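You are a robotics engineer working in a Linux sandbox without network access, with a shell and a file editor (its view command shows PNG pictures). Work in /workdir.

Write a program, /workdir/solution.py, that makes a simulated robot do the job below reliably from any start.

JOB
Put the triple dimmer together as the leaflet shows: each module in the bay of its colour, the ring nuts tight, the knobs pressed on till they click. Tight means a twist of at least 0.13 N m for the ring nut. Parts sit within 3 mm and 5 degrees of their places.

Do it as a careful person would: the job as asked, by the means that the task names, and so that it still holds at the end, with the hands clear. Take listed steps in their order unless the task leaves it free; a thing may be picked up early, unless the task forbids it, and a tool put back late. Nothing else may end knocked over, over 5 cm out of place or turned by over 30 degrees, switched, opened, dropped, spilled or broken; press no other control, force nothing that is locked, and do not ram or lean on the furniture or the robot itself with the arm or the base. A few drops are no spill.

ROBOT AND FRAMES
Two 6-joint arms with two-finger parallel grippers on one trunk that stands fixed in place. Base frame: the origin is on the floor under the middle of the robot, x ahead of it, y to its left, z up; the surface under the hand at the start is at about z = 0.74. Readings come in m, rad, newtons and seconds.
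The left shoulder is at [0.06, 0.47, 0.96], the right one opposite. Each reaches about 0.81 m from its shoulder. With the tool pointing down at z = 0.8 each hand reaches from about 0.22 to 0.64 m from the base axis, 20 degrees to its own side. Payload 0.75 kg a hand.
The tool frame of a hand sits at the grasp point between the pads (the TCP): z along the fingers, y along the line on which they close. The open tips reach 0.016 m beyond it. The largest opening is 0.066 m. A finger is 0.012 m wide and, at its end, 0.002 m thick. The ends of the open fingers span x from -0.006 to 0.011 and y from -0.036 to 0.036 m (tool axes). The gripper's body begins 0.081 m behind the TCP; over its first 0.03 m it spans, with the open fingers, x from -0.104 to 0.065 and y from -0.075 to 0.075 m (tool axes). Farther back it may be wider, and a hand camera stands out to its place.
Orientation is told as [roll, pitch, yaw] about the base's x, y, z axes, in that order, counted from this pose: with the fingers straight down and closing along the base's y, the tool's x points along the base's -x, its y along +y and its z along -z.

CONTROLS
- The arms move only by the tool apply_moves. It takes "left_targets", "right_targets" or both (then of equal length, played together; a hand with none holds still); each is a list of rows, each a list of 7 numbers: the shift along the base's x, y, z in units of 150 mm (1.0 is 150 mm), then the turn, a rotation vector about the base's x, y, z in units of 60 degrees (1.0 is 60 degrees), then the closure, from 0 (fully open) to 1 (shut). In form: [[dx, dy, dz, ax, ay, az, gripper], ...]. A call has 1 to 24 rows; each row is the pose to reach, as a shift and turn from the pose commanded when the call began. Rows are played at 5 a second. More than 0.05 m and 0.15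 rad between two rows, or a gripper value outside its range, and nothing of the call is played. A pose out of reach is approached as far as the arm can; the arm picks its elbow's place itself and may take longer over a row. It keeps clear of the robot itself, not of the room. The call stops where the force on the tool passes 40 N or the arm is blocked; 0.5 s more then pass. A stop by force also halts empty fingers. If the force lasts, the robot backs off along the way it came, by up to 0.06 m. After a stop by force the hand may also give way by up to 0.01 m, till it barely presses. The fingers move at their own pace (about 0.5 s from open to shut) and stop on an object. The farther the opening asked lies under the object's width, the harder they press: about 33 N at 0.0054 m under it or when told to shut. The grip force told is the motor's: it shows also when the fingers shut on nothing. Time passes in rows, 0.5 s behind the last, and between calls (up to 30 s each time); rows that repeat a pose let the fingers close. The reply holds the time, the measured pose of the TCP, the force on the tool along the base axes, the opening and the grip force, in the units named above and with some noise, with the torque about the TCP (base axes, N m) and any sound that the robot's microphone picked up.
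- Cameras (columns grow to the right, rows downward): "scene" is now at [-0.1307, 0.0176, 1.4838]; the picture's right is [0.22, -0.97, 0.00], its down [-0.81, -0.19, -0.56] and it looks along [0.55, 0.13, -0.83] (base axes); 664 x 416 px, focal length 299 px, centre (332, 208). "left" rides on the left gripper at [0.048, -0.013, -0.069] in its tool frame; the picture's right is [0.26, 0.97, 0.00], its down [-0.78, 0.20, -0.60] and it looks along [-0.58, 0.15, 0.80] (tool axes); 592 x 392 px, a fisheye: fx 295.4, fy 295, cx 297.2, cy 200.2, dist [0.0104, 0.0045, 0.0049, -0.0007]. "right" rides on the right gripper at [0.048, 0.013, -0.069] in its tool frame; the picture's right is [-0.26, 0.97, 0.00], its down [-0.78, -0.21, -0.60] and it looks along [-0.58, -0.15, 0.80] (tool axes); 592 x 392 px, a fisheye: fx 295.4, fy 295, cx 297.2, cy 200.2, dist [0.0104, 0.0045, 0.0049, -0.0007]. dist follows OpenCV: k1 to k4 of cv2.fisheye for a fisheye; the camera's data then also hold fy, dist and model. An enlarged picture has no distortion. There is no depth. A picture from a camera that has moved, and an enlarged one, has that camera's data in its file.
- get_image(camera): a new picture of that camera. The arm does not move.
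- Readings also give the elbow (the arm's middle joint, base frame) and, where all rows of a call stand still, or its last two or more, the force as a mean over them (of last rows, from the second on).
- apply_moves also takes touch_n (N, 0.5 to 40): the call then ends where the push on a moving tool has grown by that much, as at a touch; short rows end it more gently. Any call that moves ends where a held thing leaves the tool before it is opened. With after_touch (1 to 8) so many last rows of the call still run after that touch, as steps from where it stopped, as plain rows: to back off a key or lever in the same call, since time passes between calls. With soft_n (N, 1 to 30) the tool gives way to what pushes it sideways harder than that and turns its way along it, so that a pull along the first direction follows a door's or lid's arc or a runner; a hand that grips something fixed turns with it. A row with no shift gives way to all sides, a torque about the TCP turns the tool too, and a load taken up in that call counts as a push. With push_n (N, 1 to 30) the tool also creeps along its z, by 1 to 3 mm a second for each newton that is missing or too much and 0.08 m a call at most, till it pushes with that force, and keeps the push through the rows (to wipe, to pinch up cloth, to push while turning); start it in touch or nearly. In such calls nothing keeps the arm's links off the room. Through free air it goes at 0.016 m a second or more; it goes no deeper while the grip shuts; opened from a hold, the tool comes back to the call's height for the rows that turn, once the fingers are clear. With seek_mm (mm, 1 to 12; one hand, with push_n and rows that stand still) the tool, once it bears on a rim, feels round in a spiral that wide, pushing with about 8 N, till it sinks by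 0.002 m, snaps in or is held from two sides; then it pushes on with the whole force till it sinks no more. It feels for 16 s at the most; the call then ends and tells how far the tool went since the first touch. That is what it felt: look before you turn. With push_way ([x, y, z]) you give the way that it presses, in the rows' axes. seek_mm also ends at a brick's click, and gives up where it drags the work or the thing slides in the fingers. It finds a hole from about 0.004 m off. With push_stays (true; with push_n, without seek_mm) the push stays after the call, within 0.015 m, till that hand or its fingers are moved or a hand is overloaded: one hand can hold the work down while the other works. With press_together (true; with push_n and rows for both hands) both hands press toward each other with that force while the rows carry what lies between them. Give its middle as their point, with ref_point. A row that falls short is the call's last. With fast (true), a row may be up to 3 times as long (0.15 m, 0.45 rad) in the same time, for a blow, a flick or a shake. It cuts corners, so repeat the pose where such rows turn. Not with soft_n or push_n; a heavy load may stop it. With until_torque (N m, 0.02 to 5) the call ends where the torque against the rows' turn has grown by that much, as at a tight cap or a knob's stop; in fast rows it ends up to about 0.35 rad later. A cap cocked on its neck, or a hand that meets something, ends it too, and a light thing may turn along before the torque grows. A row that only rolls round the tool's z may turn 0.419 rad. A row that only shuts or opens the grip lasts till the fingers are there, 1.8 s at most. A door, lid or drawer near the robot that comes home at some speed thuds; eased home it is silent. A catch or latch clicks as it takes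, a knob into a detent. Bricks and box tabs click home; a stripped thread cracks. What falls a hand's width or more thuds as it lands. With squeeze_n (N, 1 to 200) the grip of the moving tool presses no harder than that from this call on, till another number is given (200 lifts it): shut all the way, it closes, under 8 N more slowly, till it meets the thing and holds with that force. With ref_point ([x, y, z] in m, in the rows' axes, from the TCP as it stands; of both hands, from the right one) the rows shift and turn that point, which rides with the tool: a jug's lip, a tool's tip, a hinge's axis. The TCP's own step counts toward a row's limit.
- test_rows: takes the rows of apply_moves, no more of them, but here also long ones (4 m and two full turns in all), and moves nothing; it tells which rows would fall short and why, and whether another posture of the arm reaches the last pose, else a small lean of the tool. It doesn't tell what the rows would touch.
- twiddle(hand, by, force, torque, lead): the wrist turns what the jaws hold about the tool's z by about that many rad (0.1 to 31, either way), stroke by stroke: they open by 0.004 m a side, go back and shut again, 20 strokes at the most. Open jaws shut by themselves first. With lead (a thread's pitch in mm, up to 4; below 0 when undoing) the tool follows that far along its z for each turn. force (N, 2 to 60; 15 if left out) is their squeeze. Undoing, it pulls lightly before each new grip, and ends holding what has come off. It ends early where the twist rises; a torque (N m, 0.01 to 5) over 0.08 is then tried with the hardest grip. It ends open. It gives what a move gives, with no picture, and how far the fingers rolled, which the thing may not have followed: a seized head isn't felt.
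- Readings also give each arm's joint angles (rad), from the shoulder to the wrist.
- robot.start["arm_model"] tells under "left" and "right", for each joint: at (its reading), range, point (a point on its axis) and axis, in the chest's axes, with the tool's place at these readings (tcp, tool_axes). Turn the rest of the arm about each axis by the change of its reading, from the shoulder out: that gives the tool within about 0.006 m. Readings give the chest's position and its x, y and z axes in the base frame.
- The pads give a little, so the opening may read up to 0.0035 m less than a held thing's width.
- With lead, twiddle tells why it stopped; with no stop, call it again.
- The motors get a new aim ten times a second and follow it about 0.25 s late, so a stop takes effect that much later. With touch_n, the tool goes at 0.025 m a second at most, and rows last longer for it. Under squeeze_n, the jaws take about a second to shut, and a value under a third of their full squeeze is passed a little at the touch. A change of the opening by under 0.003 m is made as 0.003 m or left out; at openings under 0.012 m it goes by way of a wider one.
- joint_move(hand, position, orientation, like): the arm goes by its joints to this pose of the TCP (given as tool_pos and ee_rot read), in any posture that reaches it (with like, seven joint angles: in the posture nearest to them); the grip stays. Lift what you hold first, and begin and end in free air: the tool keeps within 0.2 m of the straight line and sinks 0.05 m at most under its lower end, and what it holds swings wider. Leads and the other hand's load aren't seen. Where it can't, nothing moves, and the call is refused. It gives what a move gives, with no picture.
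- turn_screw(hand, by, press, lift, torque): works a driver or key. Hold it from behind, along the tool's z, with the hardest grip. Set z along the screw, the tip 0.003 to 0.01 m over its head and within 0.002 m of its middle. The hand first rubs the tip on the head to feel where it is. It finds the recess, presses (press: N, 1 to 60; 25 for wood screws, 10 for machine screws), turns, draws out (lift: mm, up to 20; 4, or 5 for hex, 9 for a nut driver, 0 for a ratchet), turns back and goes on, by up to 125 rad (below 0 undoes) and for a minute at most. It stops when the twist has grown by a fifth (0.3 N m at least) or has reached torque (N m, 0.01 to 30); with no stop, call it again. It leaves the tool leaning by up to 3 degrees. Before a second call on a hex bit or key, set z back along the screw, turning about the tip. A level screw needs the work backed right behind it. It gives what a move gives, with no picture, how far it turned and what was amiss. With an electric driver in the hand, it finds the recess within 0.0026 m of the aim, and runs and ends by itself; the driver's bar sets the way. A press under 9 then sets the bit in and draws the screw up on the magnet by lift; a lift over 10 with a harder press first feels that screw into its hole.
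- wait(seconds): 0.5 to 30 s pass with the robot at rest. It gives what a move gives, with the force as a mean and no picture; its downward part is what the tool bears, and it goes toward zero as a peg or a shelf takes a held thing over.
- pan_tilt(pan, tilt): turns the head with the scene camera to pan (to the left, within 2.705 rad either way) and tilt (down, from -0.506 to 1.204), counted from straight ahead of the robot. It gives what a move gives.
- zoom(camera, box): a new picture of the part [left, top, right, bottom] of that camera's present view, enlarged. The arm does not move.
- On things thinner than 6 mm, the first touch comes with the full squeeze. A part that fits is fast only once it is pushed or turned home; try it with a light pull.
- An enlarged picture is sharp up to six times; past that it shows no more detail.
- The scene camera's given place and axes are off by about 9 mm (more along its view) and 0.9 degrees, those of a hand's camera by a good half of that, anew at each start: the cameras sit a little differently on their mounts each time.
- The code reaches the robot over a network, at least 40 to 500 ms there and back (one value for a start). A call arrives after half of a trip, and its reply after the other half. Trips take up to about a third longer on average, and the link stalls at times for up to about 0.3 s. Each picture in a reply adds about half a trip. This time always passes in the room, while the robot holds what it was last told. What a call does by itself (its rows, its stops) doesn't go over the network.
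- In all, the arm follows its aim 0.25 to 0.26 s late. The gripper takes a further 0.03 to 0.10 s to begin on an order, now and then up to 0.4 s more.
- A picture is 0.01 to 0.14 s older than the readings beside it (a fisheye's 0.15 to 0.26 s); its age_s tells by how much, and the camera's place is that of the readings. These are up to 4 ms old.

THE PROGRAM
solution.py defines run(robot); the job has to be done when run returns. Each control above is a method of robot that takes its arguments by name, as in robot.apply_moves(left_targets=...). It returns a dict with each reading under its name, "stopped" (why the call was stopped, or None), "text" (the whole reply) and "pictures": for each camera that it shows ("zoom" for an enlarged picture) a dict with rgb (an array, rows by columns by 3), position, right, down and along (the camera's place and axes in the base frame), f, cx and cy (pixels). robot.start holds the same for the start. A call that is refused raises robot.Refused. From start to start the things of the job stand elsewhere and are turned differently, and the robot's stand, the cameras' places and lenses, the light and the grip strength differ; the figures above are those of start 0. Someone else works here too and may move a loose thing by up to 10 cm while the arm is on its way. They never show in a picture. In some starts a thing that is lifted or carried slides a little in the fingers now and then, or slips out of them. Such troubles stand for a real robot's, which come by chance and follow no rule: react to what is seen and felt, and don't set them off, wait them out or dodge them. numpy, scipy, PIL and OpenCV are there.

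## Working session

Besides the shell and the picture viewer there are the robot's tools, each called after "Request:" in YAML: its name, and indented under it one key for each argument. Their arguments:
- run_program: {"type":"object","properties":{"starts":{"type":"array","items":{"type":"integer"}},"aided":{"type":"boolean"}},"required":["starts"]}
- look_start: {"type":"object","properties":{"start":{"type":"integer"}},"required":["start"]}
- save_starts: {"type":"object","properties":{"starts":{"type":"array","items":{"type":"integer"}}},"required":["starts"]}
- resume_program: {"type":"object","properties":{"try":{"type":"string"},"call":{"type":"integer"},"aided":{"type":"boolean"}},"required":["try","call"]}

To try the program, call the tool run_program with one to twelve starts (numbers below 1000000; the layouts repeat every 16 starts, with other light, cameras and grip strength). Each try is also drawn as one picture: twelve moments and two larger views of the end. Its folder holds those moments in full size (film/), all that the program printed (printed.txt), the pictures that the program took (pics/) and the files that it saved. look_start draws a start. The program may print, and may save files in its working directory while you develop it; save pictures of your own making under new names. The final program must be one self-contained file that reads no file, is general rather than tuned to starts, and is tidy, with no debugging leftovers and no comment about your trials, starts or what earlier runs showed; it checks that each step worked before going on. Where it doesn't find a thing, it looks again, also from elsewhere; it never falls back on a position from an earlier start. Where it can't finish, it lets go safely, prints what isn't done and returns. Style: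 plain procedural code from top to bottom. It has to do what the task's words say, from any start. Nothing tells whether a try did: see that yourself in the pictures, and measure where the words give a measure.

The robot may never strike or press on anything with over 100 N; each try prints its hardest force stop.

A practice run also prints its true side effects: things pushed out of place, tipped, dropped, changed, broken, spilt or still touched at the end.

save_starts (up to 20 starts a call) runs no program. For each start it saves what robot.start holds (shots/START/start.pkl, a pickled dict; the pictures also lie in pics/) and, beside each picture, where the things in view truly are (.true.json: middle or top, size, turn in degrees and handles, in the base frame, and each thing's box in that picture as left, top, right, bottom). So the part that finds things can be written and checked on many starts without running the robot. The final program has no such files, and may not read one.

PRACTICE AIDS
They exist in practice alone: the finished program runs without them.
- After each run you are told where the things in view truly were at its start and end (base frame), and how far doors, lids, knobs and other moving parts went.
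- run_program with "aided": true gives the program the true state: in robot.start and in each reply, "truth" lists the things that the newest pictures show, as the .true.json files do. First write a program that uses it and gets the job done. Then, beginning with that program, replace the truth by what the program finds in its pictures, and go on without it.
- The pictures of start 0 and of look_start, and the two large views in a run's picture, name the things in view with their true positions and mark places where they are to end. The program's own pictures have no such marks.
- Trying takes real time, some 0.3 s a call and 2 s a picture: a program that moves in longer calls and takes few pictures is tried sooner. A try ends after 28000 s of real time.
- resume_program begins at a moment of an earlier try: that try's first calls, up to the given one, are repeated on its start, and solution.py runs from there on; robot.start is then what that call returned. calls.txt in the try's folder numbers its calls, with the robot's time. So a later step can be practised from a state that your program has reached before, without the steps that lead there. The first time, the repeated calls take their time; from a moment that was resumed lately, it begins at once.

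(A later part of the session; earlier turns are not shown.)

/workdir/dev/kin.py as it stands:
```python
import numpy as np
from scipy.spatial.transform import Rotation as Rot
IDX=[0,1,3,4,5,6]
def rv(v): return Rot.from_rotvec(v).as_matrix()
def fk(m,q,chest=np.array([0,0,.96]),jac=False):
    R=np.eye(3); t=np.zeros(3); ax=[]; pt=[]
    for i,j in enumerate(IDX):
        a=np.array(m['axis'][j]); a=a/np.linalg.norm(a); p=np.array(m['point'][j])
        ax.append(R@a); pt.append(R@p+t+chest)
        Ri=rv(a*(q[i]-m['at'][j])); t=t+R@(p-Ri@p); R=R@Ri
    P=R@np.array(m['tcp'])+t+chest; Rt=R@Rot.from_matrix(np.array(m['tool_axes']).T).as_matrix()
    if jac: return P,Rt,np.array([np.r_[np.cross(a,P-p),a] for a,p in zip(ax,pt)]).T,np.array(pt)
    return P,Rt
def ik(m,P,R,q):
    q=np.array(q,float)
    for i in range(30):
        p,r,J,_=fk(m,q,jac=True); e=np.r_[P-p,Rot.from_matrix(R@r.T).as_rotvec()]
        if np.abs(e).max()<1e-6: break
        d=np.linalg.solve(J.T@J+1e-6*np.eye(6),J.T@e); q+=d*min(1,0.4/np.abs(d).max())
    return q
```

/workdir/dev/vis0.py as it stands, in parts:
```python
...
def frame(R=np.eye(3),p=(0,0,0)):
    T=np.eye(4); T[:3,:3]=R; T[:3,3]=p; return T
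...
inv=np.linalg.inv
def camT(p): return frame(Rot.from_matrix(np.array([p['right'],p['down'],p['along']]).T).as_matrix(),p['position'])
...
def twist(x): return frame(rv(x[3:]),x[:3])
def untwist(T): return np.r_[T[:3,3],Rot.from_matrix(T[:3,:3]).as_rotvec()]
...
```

```bash
cd /workdir; cat > tmp/cmp.py <<'E'
import sys; sys.path.insert(0,'/workdir/dev')
from vis0 import *
import kin,pickle
R0=np.diag([-1.,1.,-1.]); res=pickle.load(open('tmp/cal1.pkl','rb')); st=pickle.load(open('shots/0/start.pkl','rb'))
for h in('left','right'):
  for r in [r for r in res if r['run']=='006_start0' and r['cam']==h][:7]:
    rd=r['read']; F=frame(Rot.from_euler('xyz',rd[h+'_ee_rot']).as_matrix()@R0,rd[h+'_tool_pos']); q=np.array(rd[h+'_joint angles'])[kin.IDX]
    p,R=kin.fk(st['arm_model'][h],q); K=frame(R,p); C=camT(r['pic'])
    M0=twist(np.array([0.048,-0.013,-0.069,-0.54374,-0.41844,1.26403] if h=='left' else [0.048,0.013,-0.069,-0.44827,-0.58242,1.75902]))
    print(h,'tool-fk',(untwist(inv(K)@F)*1000).round(1),'cam-fk',(untwist(inv(K)@C@inv(M0))*1000).round(1),'cam-tool',(untwist(inv(F)@C@inv(M0))*1000).round(1))
E
python3 tmp/cmp.py
```

```text
left tool-fk [-0.7  0.1  0.5 -0.8 -1.7 -0.6] cam-fk [ 0.5  0.4  0.7 -2.6 -2.  -0.2] cam-tool [ 1.2  0.4  0.2 -1.8 -0.3  0.4]
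left tool-fk [0.7 0.2 0.6 0.7 2.4 0.4] cam-fk [ 0.7 -0.3  1.  -1.6  3.5 -0.2] cam-tool [ 0.  -0.5  0.4 -2.4  1.2 -0.5]
left tool-fk [ 0.2  0.3  0.1  0.4 -0.1 -0.9] cam-fk [-0.4 -0.1  0.7  0.6  1.7 -1. ] cam-tool [-0.6 -0.4  0.6  0.2  1.8 -0.1]
left tool-fk [-0.8  0.3  0.1 -0.6 -0.6 -2.4] cam-fk [-0.1  0.7  0.5 -1.6 -2.3 -2.3] cam-tool [ 0.8  0.5  0.5 -1.  -1.7  0.1]
left tool-fk [ 0.2 -0.5 -0.2 -0.2 -1.3 -0.6] cam-fk [ 0.8 -0.7  0.2 -1.3 -0.1 -0.4] cam-tool [ 0.6 -0.2  0.4 -1.1  1.2  0.2]
left tool-fk [ 0.4 -0.   0.3 -0.3  1.2  0.1] cam-fk [ 0.6 -0.6  0.6 -2.3  1.6 -0.5] cam-tool [ 0.3 -0.6  0.3 -2.   0.4 -0.6]
left tool-fk [-0.3  0.4 -0.1 -1.5 -0.8 -0.6] cam-fk [-0.3 -0.3  0.1 -1.7  0.9 -0.5] cam-tool [-0.1 -0.6  0.2 -0.2  1.7  0.1]
right tool-fk [-0.2 -0.2  0.3 -0.6 -0.7 -0.4] cam-fk [-0.6  0.1  0.4  0.3 -1.5  0. ] cam-tool [-0.4  0.3  0.1  0.9 -0.9  0.4]
right tool-fk [ 0.3 -0.   0.3 -1.9  1.9 -0.3] cam-fk [ 0.2  0.   0.3 -2.1 -0.3  0.4] cam-tool [-0.2  0.1 -0.1 -0.1 -2.2  0.6]
right tool-fk [ 0.  -0.2 -0.2 -0.4  0.6 -0.2] cam-fk [-0.4 -0.2 -0.1 -0.6 -1.8  0.4] cam-tool [-0.4 -0.   0.1 -0.1 -2.5  0.6]
right tool-fk [-0.1  0.3  0.3 -1.2  0.3 -1.1] cam-fk [-0.4 -0.1  0.3 -1.3 -1.2 -1.6] cam-tool [-0.3 -0.4  0.  -0.1 -1.6 -0.5]
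right tool-fk [-0.3 -0.7  0.1  1.5  0.7  1.6] cam-fk [ 0.  -1.   0.2 -0.3  0.8  2.1] cam-tool [ 0.3 -0.3  0.1 -1.8  0.1  0.5]
right tool-fk [ 0.2 -0.1  0.2  0.8  0.8  0.1] cam-fk [-0.1  0.   0.2 -1.9  0.7  0.3] cam-tool [-0.3  0.2  0.  -2.7 -0.2  0.2]
right tool-fk [ 0.2 -0.3  0.1  1.1 -0.6  0.2] cam-fk [ 0.7 -0.9  0.4 -0.5  1.6 -0.3] cam-tool [ 0.5 -0.6  0.2 -1.6  2.2 -0.5]
```

```bash
cd /workdir
cat > dev/p0_head.py <<'E'
"""Assembles the triple dimmer: modules, shield, face plate, ring nuts, knobs."""
import itertools

import cv2
import numpy as np
from numpy.linalg import inv, norm
from scipy.optimize import least_squares
from scipy.spatial import ConvexHull
from scipy.spatial.transform import Rotation

MM = 0.001
DEG = np.pi / 180
X, Y, Z = np.eye(3)
HANDS = ("left", "right")

state = {}
arms = {}


# ---------------------------------------------------------------- geometry

def turn(vector):
    return Rotation.from_rotvec(vector).as_matrix()


def turn_vector(matrix):
    return Rotation.from_matrix(matrix).as_rotvec()


def frame(rotation=np.eye(3), origin=(0, 0, 0)):
    rotation, origin = np.asarray(rotation), np.asarray(origin)
    pose = np.zeros(np.broadcast_shapes(rotation.shape[:-2], origin.shape[:-1]) + (4, 4))
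    pose[..., :3, :3], pose[..., :3, 3], pose[..., 3, 3] = rotation, origin, 1
    return pose


def shift(x=0.0, y=0.0, z=0.0):
    return frame(origin=(x, y, z))


def spin(axis, angle):
    return frame(turn(np.multiply.outer(angle, axis)))


def twist(six):
    return frame(turn(six[3:]), six[:3])


def untwist(pose):
    return np.r_[pose[:3, 3], turn_vector(pose[:3, :3])]


def carry(pose, points):
    """Points given in a frame (or in each of many frames), in the frame's parent."""
    points = np.asarray(points, float)
    if points.ndim == 1:
        return pose[..., :3, :3] @ points + pose[..., :3, 3]
    return points @ np.swapaxes(pose[..., :3, :3], -1, -2) + pose[..., None, :3, 3]


def unit(vector):
    return vector / (norm(vector, axis=-1, keepdims=True) + 1e-12)


def angle_between(a, b):
    return np.arccos(np.clip(np.sum(unit(a) * unit(b), -1), -1, 1))


def heading(vector):
    return np.arctan2(vector[..., 1], vector[..., 0])


def grid(*axes):
    return np.stack(np.meshgrid(*axes, indexing="ij"), -1).reshape(-1, len(axes))


def span(half, step):
    return np.arange(-round(half / step), round(half / step) + 1) * step


E
cat > dev/p1_arm.py <<'E'
# ---------------------------------------------------------------- arms

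TOOL_DOWN = np.diag([-1.0, 1.0, -1.0])
FLANGE = turn(-90 * DEG * Y) @ TOOL_DOWN
JOINT_LOW = np.array([-1.6, -1.0, 0.62, -1.9, 0.30, -2.95])
JOINT_HIGH = np.array([2.0, 1.15, 2.75, 1.9, 2.12, 2.95])
JOINT_FRICTION = np.array([2.5, 17, 17, 2, 8, 4]) * 1e-3
JOINT_SAG = np.array([0, 6, -28, 0, 15, 0]) * 1e-3
FULL_OPENING = 66 * MM


def command(name, **arguments):
    reply = getattr(state["robot"], name)(**arguments)
    if "left_tool_pos" in reply:
        state["reading"] = reply
    return reply


def read_pose(hand):
    reading = state["reading"]
    rotation = Rotation.from_euler("xyz", reading[hand + "_ee_rot"]).as_matrix() @ TOOL_DOWN
    return frame(rotation, reading[hand + "_tool_pos"])


def camera_pose(picture):
    axes = np.array([picture["right"], picture["down"], picture["along"]]).T
    return frame(Rotation.from_matrix(axes).as_matrix(), picture["position"])


def set_up_arm(hand, start):
    model = start["arm_model"][hand]
    points = np.array(model["point"]) + start["chest position"]
    upper = points[3] - points[1]
    arms[hand] = {
        "side": 1 if hand == "left" else -1,
        "signs": np.array([1, 0, 0, 1, 0, 1]) * (np.sign(model["axis"][0][2]) - 1) + 1,
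        "shoulder": points[1],
        "lengths": (norm(upper), norm(points[5] - points[3]),
                    norm(np.subtract(model["tcp"], model["point"][5]))),
        "crank": angle_between(upper, Z) - model["at"][1],
        "mount": inv(read_pose(hand)) @ camera_pose(start["pictures"][hand]),
        "errors": np.zeros(18),
        "sightings": [],
        "friction": JOINT_FRICTION.copy(),
        "lead": np.zeros(6),
        "last_way": np.zeros(6),
        "closure": 0.0,
    }
    arms[hand]["eye"] = arms[hand]["mount"]


def forward(hand, joints):
    """Tool pose for joint angles, as the robot reckons it."""
    arm = arms[hand]
    upper, fore, tool_length = arm["lengths"]
    q = np.moveaxis(joints * arm["signs"], -1, 0)
    elbow = spin(Z, q[0]) @ spin(Y, q[1] + arm["crank"]) @ shift(z=upper)
    wrist = elbow @ spin(Y, q[2] - 90 * DEG - arm["crank"]) @ shift(x=fore)
    tip = wrist @ spin(X, q[3]) @ spin(Y, q[4]) @ spin(X, q[5]) @ frame(FLANGE, tool_length * X)
    return frame(origin=arm["shoulder"]) @ tip


def backward(hand, pose):
    """Joint angles (elbow up) for a tool pose, as the robot reckons it."""
    arm = arms[hand]
    upper, fore, tool_length = arm["lengths"]
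    wrist = pose[..., :3, 3] - tool_length * pose[..., :3, 2] - arm["shoulder"]
    reach = norm(wrist, axis=-1)
    lift = np.arccos(np.clip((upper**2 + reach**2 - fore**2) / (2 * upper * reach), -1, 1))
    bend = np.arccos(np.clip((reach**2 - upper**2 - fore**2) / (2 * upper * fore), -1, 1))
    q0, q1 = heading(wrist), angle_between(wrist, Z) - lift - arm["crank"]
    q2 = bend + arm["crank"]
    forearm = (spin(Z, q0) @ spin(Y, q1 + q2 - 90 * DEG))[..., :3, :3]
    rest = np.swapaxes(forearm, -1, -2) @ pose[..., :3, :3] @ FLANGE.T
    q3 = np.arctan2(rest[..., 1, 0], -rest[..., 2, 0])
    q4 = np.arccos(np.clip(rest[..., 0, 0], -1, 1))
    q5 = np.arctan2(rest[..., 0, 1], rest[..., 0, 2])
    return np.stack([q0, q1, q2, q3, q4, q5], -1) * arm["signs"]


def true_pose(hand, joints, errors=None):
    """Tool pose corrected for joint offsets and for how arm and gripper are mounted."""
    errors = arms[hand]["errors"] if errors is None else errors
    return twist(errors[6:12]) @ forward(hand, joints + errors[:6]) @ twist(errors[12:])


def joints_for(hand, pose):
    errors = arms[hand]["errors"]
    return backward(hand, inv(twist(errors[6:12])) @ pose @ inv(twist(errors[12:]))) - errors[:6]


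def joint_margin(joints):
    return np.minimum(joints - JOINT_LOW, JOINT_HIGH - joints).min(-1)


def joints_now(hand):
    return backward(hand, read_pose(hand))


def tool_now(hand):
    return true_pose(hand, joints_now(hand))


def opening(hand):
    return state["reading"][hand + "_grip_width"]


def send(hand, aims, **options):
    """Plays joint aims, given relative to the present aim, and keeps track of how far the aim leads."""
    arm = arms[hand]
    before = joints_now(hand)
    present = before + arm["lead"] + JOINT_SAG
    origin = forward(hand, present)
    rows = [[*(pose[:3, 3] - origin[:3, 3]) / 0.15,
             *turn_vector(pose[:3, :3] @ origin[:3, :3].T) / (60 * DEG), arm["closure"]]
            for pose in forward(hand, present + np.array(aims))]
    reply = command("apply_moves", **{hand + "_targets": np.array(rows).tolist()}, **options)
    moved = joints_now(hand) - before
    arm["lead"] = np.zeros(6) if reply["stopped"] else arm["lead"] + aims[-1] - moved
    return reply


def follow(hand, path, free=True, dwell=2, **options):
    """Runs along joint waypoints; each moving joint is led by its friction, and let go at the end."""
    arm = arms[hand]
    start = joints_now(hand)
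    path = np.array(path)
    steps = np.diff(np.vstack([start, path]), axis=0)
    ways = np.sign(steps) * (np.abs(path - start).max(0) > 1e-6)
    aims = path - start + ways * arm["friction"] - arm["lead"]
    rest = path[-1] - start - arm["lead"]
    reply = send(hand, [*aims, *[aims[-1]] * (dwell - 1), rest], **options)
    if free and not reply["stopped"]:
        moved = np.abs(joints_now(hand) - start) > 0.003
        arm["lead"] = np.where(moved & (ways[-1] != 0), 0, np.clip(arm["lead"], -2 * arm["friction"], 2 * arm["friction"]))
    return reply


E
cat > dev/build.sh <<'E'
#!/bin/bash
cd /workdir
if [ -z "$1" ]; then cat dev/p[0-9]_*.py > solution.py
else cat dev/p[0-9]_*.py dev/dbg.py "$1" > solution.py; fi
python3 -m py_compile solution.py && wc -l solution.py
E
chmod +x dev/build.sh; cat > dev/dbg.py <<'E'


np.set_printoptions(precision=4, suppress=True, linewidth=170)
def mm(v): return np.round(np.asarray(v)*1000,1)
def dg(v): return np.round(np.degrees(v),1)
E
cat > dev/e1.py <<'E'
def run(robot):
    state.update(robot=robot, reading=robot.start)
    for h in HANDS: set_up_arm(h, robot.start)
    rng=np.random.default_rng(0)
    for h in HANDS:
        s=arms[h]['side']; print(h, joints_now(h), state['reading'][h+'_joint angles'])
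        q0=joints_now(h); q1=joints_for(h,frame(turn(-15*DEG*Y)@TOOL_DOWN,(0.43,s*0.12,0.87)))
        follow(h,np.linspace(q0,q1,12)[1:]); print('first',mm(q1-joints_now(h)))
        for d in (0.03,-0.03,0.03,-0.03,0.01,-0.01,0.01,0.004,0.004,-0.004,-0.004):
            q0=joints_now(h); dq=d*np.array([1,1,-1,1,1,1]); r=follow(h,[q0+dq])
            print(d,'moved',mm((joints_now(h)-q0)*[1,1,-1,1,1,1]),'lead',mm(arms[h]['lead']))
        p=read_pose(h)[:3,3]; command('wait',seconds=3); print('creep',mm(read_pose(h)[:3,3]-p))
E
dev/build.sh dev/e1.py
```

```text
235 solution.py
```

Request:
run_program:
  starts: [7,8]

```text
start 7: the program ran to its end; ended at 47 s after 26 calls; force stops 0; side effects: none; picture: runs/008_start7/film.png
truly, at the start (base frame, m): blue dimmer module middle [0.505, 0.029, 0.778], turned 64.0 degrees; red dimmer module middle [0.421, 0.091, 0.778], turned -102.0 degrees; green dimmer module middle [0.313, 0.129, 0.778], turned 48.0 degrees; insulating shield middle [0.395, -0.255, 0.762], turned -90.0 degrees; brass face plate middle [0.495, -0.255, 0.762], turned -90.0 degrees; ring nut middle [0.367, 0.253, 0.756], turned -164.0 degrees; ring nut middle [0.327, 0.216, 0.756], turned 160.0 degrees; brass knob middle [0.508, 0.196, 0.764], turned 75.0 degrees; brass knob middle [0.517, -0.05, 0.764], turned -58.0 degrees; brass knob middle [0.56, 0.09, 0.764], turned -82.0 degrees; dimmer housing middle [0.43, -0.03, 0.767], turned -90.0 degrees; dimmer board middle [0.44, -0.03, 0.75], turned -90.0 degrees; grey t-shirt middle [0.403, 0.498, 0.781], its own corners (two of the hem, then the upper outer ends) [[0.534, 0.497, 0.743], [0.387, 0.474, 0.742], [0.5, 0.602, 0.741], [0.488, 0.431, 0.741]], the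 middle of its top edge [0.273, 0.523, 0.747], 13% lying open; leaflet middle [0.743, 0.072, 0.873], turned -79.0 degrees
truly, at the end (base frame, m): blue dimmer module middle [0.505, 0.029, 0.778], turned 64.0 degrees; red dimmer module middle [0.421, 0.091, 0.778], turned -102.0 degrees; green dimmer module middle [0.313, 0.129, 0.778], turned 48.0 degrees; insulating shield middle [0.395, -0.255, 0.762], turned -90.0 degrees; brass face plate middle [0.495, -0.255, 0.762], turned -90.0 degrees; ring nut middle [0.367, 0.253, 0.756], turned -164.0 degrees; ring nut middle [0.327, 0.216, 0.756], turned 160.0 degrees; ring nut middle [0.487, 0.075, 0.756], turned 108.0 degrees; brass knob middle [0.508, 0.196, 0.764], turned 75.0 degrees; brass knob middle [0.517, -0.05, 0.764], turned -58.0 degrees; dimmer housing middle [0.43, -0.03, 0.767], turned -90.0 degrees; dimmer board middle [0.44, -0.03, 0.75], turned -90.0 degrees; leaflet middle [0.743, 0.072, 0.873], turned -79.0 degrees; grey t-shirt middle [0.403, 0.498, 0.781], its own corners (two of the hem, then the upper outer ends) [[0.534, 0.497, 0.743], [0.387, 0.474, 0.742], [0.5, 0.602, 0.741], [0.488, 0.431, 0.741]], the middle of its top edge [0.273, 0.523, 0.747], 13% lying open
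left [ 0.6921  0.0755  1.7137 -0.0009  1.3687  0.6902] [0.691, 0.075, 0.0, 1.714, 0.0, 1.368, 0.689]
first [ -3.4 -13.    0.6   0.3   7.5  -5.8]
0.03 moved [31.1 28.7 29.3 26.5 32.7 30.7] lead [0. 0. 0. 0. 0. 0.]
-0.03 moved [-35.6 -29.9 -38.4 -30.3 -34.1 -29.4] lead [0. 0. 0. 0. 0. 0.]
0.03 moved [34.  27.4 33.3 29.4 32.1 33.7] lead [0. 0. 0. 0. 0. 0.]
-0.03 moved [-36.  -30.6 -35.7 -24.6 -31.7 -38.6] lead [0. 0. 0. 0. 0. 0.]
0.01 moved [14.7 12.5 22.2  6.6 19.4 17.4] lead [0. 0. 0. 0. 0. 0.]
-0.01 moved [-11.4  -9.8 -23.3 -11.8 -21.5 -19.1] lead [0. 0. 0. 0. 0. 0.]
0.01 moved [10.8 12.5 21.5 11.8 12.7 20.4] lead [0. 0. 0. 0. 0. 0.]
0.004 moved [ 4.8 -0.3 -2.  -0.1  1.7  3.1] lead [ 0.   4.3 -6.   4.   2.3  0. ]
0.004 moved [ 4.6  1.   1.2 -1.2  3.5  6.1] lead [ 0.   3.  -2.8  4.   0.   0. ]
-0.004 moved [ -8.9  -8.9 -17.4  -4.   -7.1 -15.4] lead [0. 0. 0. 0. 0. 0.]
-0.004 moved [-0.6 -2.2  0.6 -6.8  0.8  2.8] lead [-3.4 -1.8  4.6  0.  -4.8 -6.8]
creep [ 0.1 -0.1  0.5]
right [0.9453 0.4678 1.2183 0.0002 1.4705 0.9432] [0.946, 0.468, 0.0, 1.218, 0.0, 1.471, 0.942]
first [ 0.5 -7.1  0.4 -1.4 -5.8  0. ]
0.03 moved [33.7 27.  33.9 25.5 30.5 33.8] lead [0. 0. 0. 0. 0. 0.]
-0.03 moved [-34.2 -29.9 -42.4 -31.2 -39.  -29.9] lead [0. 0. 0. 0. 0. 0.]
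0.03 moved [33.8 28.1 38.7 28.1 33.5 33.5] lead [0. 0. 0. 0. 0. 0.]
-0.03 moved [-35.1 -27.  -33.2 -28.2 -30.2 -35.6] lead [0. 0. 0. 0. 0. 0.]
0.01 moved [12.  10.4 18.3 12.4 12.1 11.8] lead [0. 0. 0. 0. 0. 0.]
-0.01 moved [-10.7 -12.2 -20.2  -5.5 -13.3 -12.5] lead [0. 0. 0. 0. 0. 0.]
0.01 moved [11.6 12.6 20.1  2.3 14.8 15.3] lead [0. 0. 0. 4. 0. 0.]
0.004 moved [ 1.7  7.2  7.   6.   4.7 -6.5] lead [2.3 0.  0.  0.  0.  0. ]
0.004 moved [0.9 0.1 0.  1.3 0.2 9.8] lead [ 3.1  3.9 -4.   2.7  3.8  0. ]
-0.004 moved [ -6.7  -8.7 -23.4  -7.8 -14.9  -8.2] lead [0. 0. 0. 0. 0. 0.]
-0.004 moved [-4.1 -2.3  4.9 -2.5  4.3  1.9] lead [ 0.  -1.7  0.  -1.5  0.  -5.9]
creep [0.5 0.7 0.8]

start 8: the program ran to its end; ended at 43 s after 26 calls; force stops 0; side effects: none; picture: runs/008_start8/film.png
truly, at the start (base frame, m): blue dimmer module middle [0.655, 0.156, 0.778], turned 100.0 degrees; red dimmer module middle [0.447, 0.231, 0.778], turned -76.0 degrees; green dimmer module middle [0.572, 0.276, 0.778], turned 178.0 degrees; insulating shield middle [0.495, -0.255, 0.762], turned -90.0 degrees; brass face plate middle [0.595, -0.255, 0.762], turned -90.0 degrees; ring nut middle [0.416, 0.186, 0.756], turned 73.0 degrees; ring nut middle [0.616, 0.301, 0.744], turned -21.0 degrees; ring nut middle [0.626, -0.125, 0.756], turned 73.0 degrees; brass knob middle [0.518, 0.254, 0.764], turned -65.0 degrees; brass knob middle [0.504, 0.19, 0.764], turned 69.0 degrees; brass knob middle [0.433, 0.139, 0.764], turned -69.0 degrees; dimmer housing middle [0.53, -0.03, 0.767], turned -90.0 degrees; dimmer board middle [0.54, -0.03, 0.75], turned -90.0 degrees; grey t-shirt middle [0.503, 0.498, 0.781], its own corners (two of the hem, then the upper outer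 ends) [[0.634, 0.497, 0.743], [0.487, 0.474, 0.742], [0.6, 0.602, 0.741], [0.588, 0.431, 0.741]], the middle of its top edge [0.373, 0.523, 0.747], 13% lying open
truly, at the end (base frame, m): blue dimmer module middle [0.655, 0.156, 0.778], turned 100.0 degrees; red dimmer module middle [0.447, 0.231, 0.778], turned -76.0 degrees; green dimmer module middle [0.572, 0.276, 0.778], turned 178.0 degrees; insulating shield middle [0.495, -0.255, 0.762], turned -90.0 degrees; brass face plate middle [0.595, -0.255, 0.762], turned -90.0 degrees; ring nut middle [0.416, 0.186, 0.756], turned 73.0 degrees; ring nut middle [0.616, 0.301, 0.744], turned -21.0 degrees; ring nut middle [0.626, -0.125, 0.756], turned 73.0 degrees; brass knob middle [0.518, 0.254, 0.764], turned -65.0 degrees; brass knob middle [0.504, 0.19, 0.764], turned 69.0 degrees; brass knob middle [0.433, 0.139, 0.764], turned -69.0 degrees; dimmer housing middle [0.53, -0.03, 0.767], turned -90.0 degrees; dimmer board middle [0.54, -0.03, 0.75], turned -90.0 degrees; grey t-shirt middle [0.503, 0.498, 0.781], its own corners (two of the hem, then the upper outer ends) [[0.634, 0.497, 0.743], [0.487, 0.474, 0.742], [0.6, 0.602, 0.741], [0.588, 0.431, 0.741]], the middle of its top edge [0.373, 0.523, 0.747], 13% lying open; leaflet middle [0.842, -0.033, 0.873], turned -94.0 degrees
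left [ 0.5564  0.1758  1.431  -0.0013  1.5497  0.5544] [0.557, 0.176, 0.0, 1.431, 0.0, 1.55, 0.553]
first [ -3.  -10.1 -12.6   6.6   6.9  -7.2]
0.03 moved [31.  33.  47.  29.7 37.8 30.1] lead [0. 0. 0. 0. 0. 0.]
-0.03 moved [-33.9 -29.6 -41.3 -29.5 -35.4 -29.5] lead [0. 0. 0. 0. 0. 0.]
0.03 moved [34.5 26.  29.8 31.3 24.  28.6] lead [0. 0. 0. 0. 0. 0.]
-0.03 moved [-36.8 -28.2 -32.9 -27.5 -29.5 -32.8] lead [0. 0. 0. 0. 0. 0.]
0.01 moved [13.7  6.  16.   7.6 17.1 13.8] lead [0. 0. 0. 0. 0. 0.]
-0.01 moved [ -8.3 -11.5 -22.  -13.1 -16.2  -8.1] lead [0. 0. 0. 0. 0. 0.]
0.01 moved [ 8.7 11.9 23.5  7.9 18.6  9.3] lead [0. 0. 0. 0. 0. 0.]
0.004 moved [3.3 5.6 7.  6.6 4.3 9.9] lead [0. 0. 0. 0. 0. 0.]
0.004 moved [ 6.3  6.8 10.6  3.3  9.4  3.5] lead [0. 0. 0. 0. 0. 0.]
-0.004 moved [ -5.1  -8.5 -25.7  -3.4 -19.5  -6.6] lead [0. 0. 0. 0. 0. 0.]
-0.004 moved [-3.7 -4.5 -1.5 -2.6  1.1 -7.6] lead [ 0.   0.   2.5 -1.4 -5.1  0. ]
creep [ 0.7 -0.2  1.2]
right [ 0.9568  0.5251  0.9426 -0.0003  1.6934  0.9517] [0.956, 0.525, 0.0, 0.942, 0.0, 1.693, 0.951]
first [ 4.3  4.5 -9.4 -1.4 11.   4. ]
0.03 moved [37.9 33.8 29.8 26.4 34.  40.2] lead [0. 0. 0. 0. 0. 0.]
-0.03 moved [-36.2 -28.6 -33.3 -26.4 -33.7 -36.9] lead [0. 0. 0. 0. 0. 0.]
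0.03 moved [32.6 37.2 43.4 30.7 33.6 28.9] lead [0. 0. 0. 0. 0. 0.]
-0.03 moved [-35.2 -31.2 -39.3 -24.4 -37.9 -32.8] lead [0. 0. 0. 0. 0. 0.]
0.01 moved [13.8 12.5 17.   2.9 13.8 15.8] lead [0. 0. 0. 4. 0. 0.]
-0.01 moved [ -8.5 -13.5 -16.6 -14.1  -8.1  -9.3] lead [0. 0. 0. 0. 0. 0.]
0.01 moved [ 8.2  9.6 18.4 10.2 19.2 10.2] lead [0. 0. 0. 0. 0. 0.]
0.004 moved [ 2.7  8.9 10.1  5.1  2.4  3.4] lead [1.3 0.  0.  0.  1.6 0. ]
0.004 moved [ 2.1  0.4 -2.4  2.8 -4.9  1.9] lead [ 1.9  3.6 -6.4  1.2  0.   2.1]
-0.004 moved [ -4.7 -11.9 -21.   -4.3  -2.  -12.2] lead [ 0.  0.  0.  0. -2.  0.]
-0.004 moved [-2.6 -3.7 -6.3 -4.6 -6.3 -1.3] lead [-1.4  0.   0.   0.   0.  -2.7]
creep [0.5 0.5 1. ]
```

```bash
cd /workdir; cat runs/008_start7/printed.txt | head -12
```

```text
left [ 0.6921  0.0755  1.7137 -0.0009  1.3687  0.6902] [0.691, 0.075, 0.0, 1.714, 0.0, 1.368, 0.689]
first [ -3.4 -13.    0.6   0.3   7.5  -5.8]
0.03 moved [31.1 28.7 29.3 26.5 32.7 30.7] lead [0. 0. 0. 0. 0. 0.]
-0.03 moved [-35.6 -29.9 -38.4 -30.3 -34.1 -29.4] lead [0. 0. 0. 0. 0. 0.]
0.03 moved [34.  27.4 33.3 29.4 32.1 33.7] lead [0. 0. 0. 0. 0. 0.]
-0.03 moved [-36.  -30.6 -35.7 -24.6 -31.7 -38.6] lead [0. 0. 0. 0. 0. 0.]
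0.01 moved [14.7 12.5 22.2  6.6 19.4 17.4] lead [0. 0. 0. 0. 0. 0.]
-0.01 moved [-11.4  -9.8 -23.3 -11.8 -21.5 -19.1] lead [0. 0. 0. 0. 0. 0.]
0.01 moved [10.8 12.5 21.5 11.8 12.7 20.4] lead [0. 0. 0. 0. 0. 0.]
0.004 moved [ 4.8 -0.3 -2.  -0.1  1.7  3.1] lead [ 0.   4.3 -6.   4.   2.3  0. ]
0.004 moved [ 4.6  1.   1.2 -1.2  3.5  6.1] lead [ 0.   3.  -2.8  4.   0.   0. ]
-0.004 moved [ -8.9  -8.9 -17.4  -4.   -7.1 -15.4] lead [0. 0. 0. 0. 0. 0.]
```

```bash
cd /workdir; ls; ls dev tmp runs
```

```text
__pycache__
dev
pics
runs
shots
solution.py
start0
tmp
dev:
__pycache__
build.sh
dbg.py
e1.py
kin.py
p0_head.py
p1_arm.py
rb.py
vis0.py

runs:
002_start0
003_start0
004_start0
005_start0
006_start0
006_start7
007_start0
008_start7
008_start8

tmp:
a.png
cal1.pkl
cal1.py
cal2.py
cal3.py
cal4.py
cmp.py
fing.py
geo1.py
grid.py
m.png
mont.py
reach.py
sheet.py
sheet0.png
sheet1.png
sheet2.png
sheet3.png
truth.txt
```

```bash
cd /workdir; cat dev/p0_head.py dev/p1_arm.py dev/build.sh dev/dbg.py
```

```text
"""Assembles the triple dimmer: modules, shield, face plate, ring nuts, knobs."""
import itertools

import cv2
import numpy as np
from numpy.linalg import inv, norm
from scipy.optimize import least_squares
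from scipy.spatial import ConvexHull
from scipy.spatial.transform import Rotation

MM = 0.001
DEG = np.pi / 180
X, Y, Z = np.eye(3)
HANDS = ("left", "right")

state = {}
arms = {}


# ---------------------------------------------------------------- geometry

def turn(vector):
    return Rotation.from_rotvec(vector).as_matrix()


def turn_vector(matrix):
    return Rotation.from_matrix(matrix).as_rotvec()


def frame(rotation=np.eye(3), origin=(0, 0, 0)):
    rotation, origin = np.asarray(rotation), np.asarray(origin)
    pose = np.zeros(np.broadcast_shapes(rotation.shape[:-2], origin.shape[:-1]) + (4, 4))
    pose[..., :3, :3], pose[..., :3, 3], pose[..., 3, 3] = rotation, origin, 1
    return pose


def shift(x=0.0, y=0.0, z=0.0):
    return frame(origin=(x, y, z))


def spin(axis, angle):
    return frame(turn(np.multiply.outer(angle, axis)))


def twist(six):
    return frame(turn(six[3:]), six[:3])


def untwist(pose):
    return np.r_[pose[:3, 3], turn_vector(pose[:3, :3])]


def carry(pose, points):
    """Points given in a frame (or in each of many frames), in the frame's parent."""
    points = np.asarray(points, float)
    if points.ndim == 1:
        return pose[..., :3, :3] @ points + pose[..., :3, 3]
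    return points @ np.swapaxes(pose[..., :3, :3], -1, -2) + pose[..., None, :3, 3]


def unit(vector):
    return vector / (norm(vector, axis=-1, keepdims=True) + 1e-12)


def angle_between(a, b):
    return np.arccos(np.clip(np.sum(unit(a) * unit(b), -1), -1, 1))


def heading(vector):
    return np.arctan2(vector[..., 1], vector[..., 0])


def grid(*axes):
    return np.stack(np.meshgrid(*axes, indexing="ij"), -1).reshape(-1, len(axes))


def span(half, step):
    return np.arange(-round(half / step), round(half / step) + 1) * step


# ---------------------------------------------------------------- arms

TOOL_DOWN = np.diag([-1.0, 1.0, -1.0])
FLANGE = turn(-90 * DEG * Y) @ TOOL_DOWN
JOINT_LOW = np.array([-1.6, -1.0, 0.62, -1.9, 0.30, -2.95])
JOINT_HIGH = np.array([2.0, 1.15, 2.75, 1.9, 2.12, 2.95])
JOINT_FRICTION = np.array([2.5, 17, 17, 2, 8, 4]) * 1e-3
JOINT_SAG = np.array([0, 6, -28, 0, 15, 0]) * 1e-3
FULL_OPENING = 66 * MM


def command(name, **arguments):
    reply = getattr(state["robot"], name)(**arguments)
    if "left_tool_pos" in reply:
        state["reading"] = reply
    return reply


def read_pose(hand):
    reading = state["reading"]
    rotation = Rotation.from_euler("xyz", reading[hand + "_ee_rot"]).as_matrix() @ TOOL_DOWN
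    return frame(rotation, reading[hand + "_tool_pos"])


def camera_pose(picture):
    axes = np.array([picture["right"], picture["down"], picture["along"]]).T
    return frame(Rotation.from_matrix(axes).as_matrix(), picture["position"])


def set_up_arm(hand, start):
    model = start["arm_model"][hand]
    points = np.array(model["point"]) + start["chest position"]
    upper = points[3] - points[1]
    arms[hand] = {
        "side": 1 if hand == "left" else -1,
        "signs": np.array([1, 0, 0, 1, 0, 1]) * (np.sign(model["axis"][0][2]) - 1) + 1,
        "shoulder": points[1],
        "lengths": (norm(upper), norm(points[5] - points[3]),
                    norm(np.subtract(model["tcp"], model["point"][5]))),
        "crank": angle_between(upper, Z) - model["at"][1],
        "mount": inv(read_pose(hand)) @ camera_pose(start["pictures"][hand]),
        "errors": np.zeros(18),
        "sightings": [],
        "friction": JOINT_FRICTION.copy(),
        "lead": np.zeros(6),
        "last_way": np.zeros(6),
        "closure": 0.0,
    }
    arms[hand]["eye"] = arms[hand]["mount"]


def forward(hand, joints):
    """Tool pose for joint angles, as the robot reckons it."""
    arm = arms[hand]
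    upper, fore, tool_length = arm["lengths"]
    q = np.moveaxis(joints * arm["signs"], -1, 0)
    elbow = spin(Z, q[0]) @ spin(Y, q[1] + arm["crank"]) @ shift(z=upper)
    wrist = elbow @ spin(Y, q[2] - 90 * DEG - arm["crank"]) @ shift(x=fore)
    tip = wrist @ spin(X, q[3]) @ spin(Y, q[4]) @ spin(X, q[5]) @ frame(FLANGE, tool_length * X)
    return frame(origin=arm["shoulder"]) @ tip


def backward(hand, pose):
    """Joint angles (elbow up) for a tool pose, as the robot reckons it."""
    arm = arms[hand]
    upper, fore, tool_length = arm["lengths"]
    wrist = pose[..., :3, 3] - tool_length * pose[..., :3, 2] - arm["shoulder"]
    reach = norm(wrist, axis=-1)
    lift = np.arccos(np.clip((upper**2 + reach**2 - fore**2) / (2 * upper * reach), -1, 1))
    bend = np.arccos(np.clip((reach**2 - upper**2 - fore**2) / (2 * upper * fore), -1, 1))
    q0, q1 = heading(wrist), angle_between(wrist, Z) - lift - arm["crank"]
    q2 = bend + arm["crank"]
    forearm = (spin(Z, q0) @ spin(Y, q1 + q2 - 90 * DEG))[..., :3, :3]
    rest = np.swapaxes(forearm, -1, -2) @ pose[..., :3, :3] @ FLANGE.T
    q3 = np.arctan2(rest[..., 1, 0], -rest[..., 2, 0])
    q4 = np.arccos(np.clip(rest[..., 0, 0], -1, 1))
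    q5 = np.arctan2(rest[..., 0, 1], rest[..., 0, 2])
    return np.stack([q0, q1, q2, q3, q4, q5], -1) * arm["signs"]


def true_pose(hand, joints, errors=None):
    """Tool pose corrected for joint offsets and for how arm and gripper are mounted."""
    errors = arms[hand]["errors"] if errors is None else errors
    return twist(errors[6:12]) @ forward(hand, joints + errors[:6]) @ twist(errors[12:])


def joints_for(hand, pose):
    errors = arms[hand]["errors"]
    return backward(hand, inv(twist(errors[6:12])) @ pose @ inv(twist(errors[12:]))) - errors[:6]


def joint_margin(joints):
    return np.minimum(joints - JOINT_LOW, JOINT_HIGH - joints).min(-1)


def joints_now(hand):
    return backward(hand, read_pose(hand))


def tool_now(hand):
    return true_pose(hand, joints_now(hand))


def opening(hand):
    return state["reading"][hand + "_grip_width"]


def send(hand, aims, **options):
    """Plays joint aims, given relative to the present aim, and keeps track of how far the aim leads."""
    arm = arms[hand]
    before = joints_now(hand)
    present = before + arm["lead"] + JOINT_SAG
    origin = forward(hand, present)
    rows = [[*(pose[:3, 3] - origin[:3, 3]) / 0.15,
             *turn_vector(pose[:3, :3] @ origin[:3, :3].T) / (60 * DEG), arm["closure"]]
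            for pose in forward(hand, present + np.array(aims))]
    reply = command("apply_moves", **{hand + "_targets": np.array(rows).tolist()}, **options)
    moved = joints_now(hand) - before
    arm["lead"] = np.zeros(6) if reply["stopped"] else arm["lead"] + aims[-1] - moved
    return reply


def follow(hand, path, free=True, dwell=2, **options):
    """Runs along joint waypoints; each moving joint is led by its friction, and let go at the end."""
    arm = arms[hand]
    start = joints_now(hand)
    path = np.array(path)
    steps = np.diff(np.vstack([start, path]), axis=0)
    ways = np.sign(steps) * (np.abs(path - start).max(0) > 1e-6)
    aims = path - start + ways * arm["friction"] - arm["lead"]
    rest = path[-1] - start - arm["lead"]
    reply = send(hand, [*aims, *[aims[-1]] * (dwell - 1), rest], **options)
    if free and not reply["stopped"]:
        moved = np.abs(joints_now(hand) - start) > 0.003
        arm["lead"] = np.where(moved & (ways[-1] != 0), 0, np.clip(arm["lead"], -2 * arm["friction"], 2 * arm["friction"]))
    return reply


#!/bin/bash
cd /workdir
if [ -z "$1" ]; then cat dev/p[0-9]_*.py > solution.py
else cat dev/p[0-9]_*.py dev/dbg.py "$1" > solution.py; fi
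python3 -m py_compile solution.py && wc -l solution.py


np.set_printoptions(precision=4, suppress=True, linewidth=170)
def mm(v): return np.round(np.asarray(v)*1000,1)
def dg(v): return np.round(np.degrees(v),1)
```

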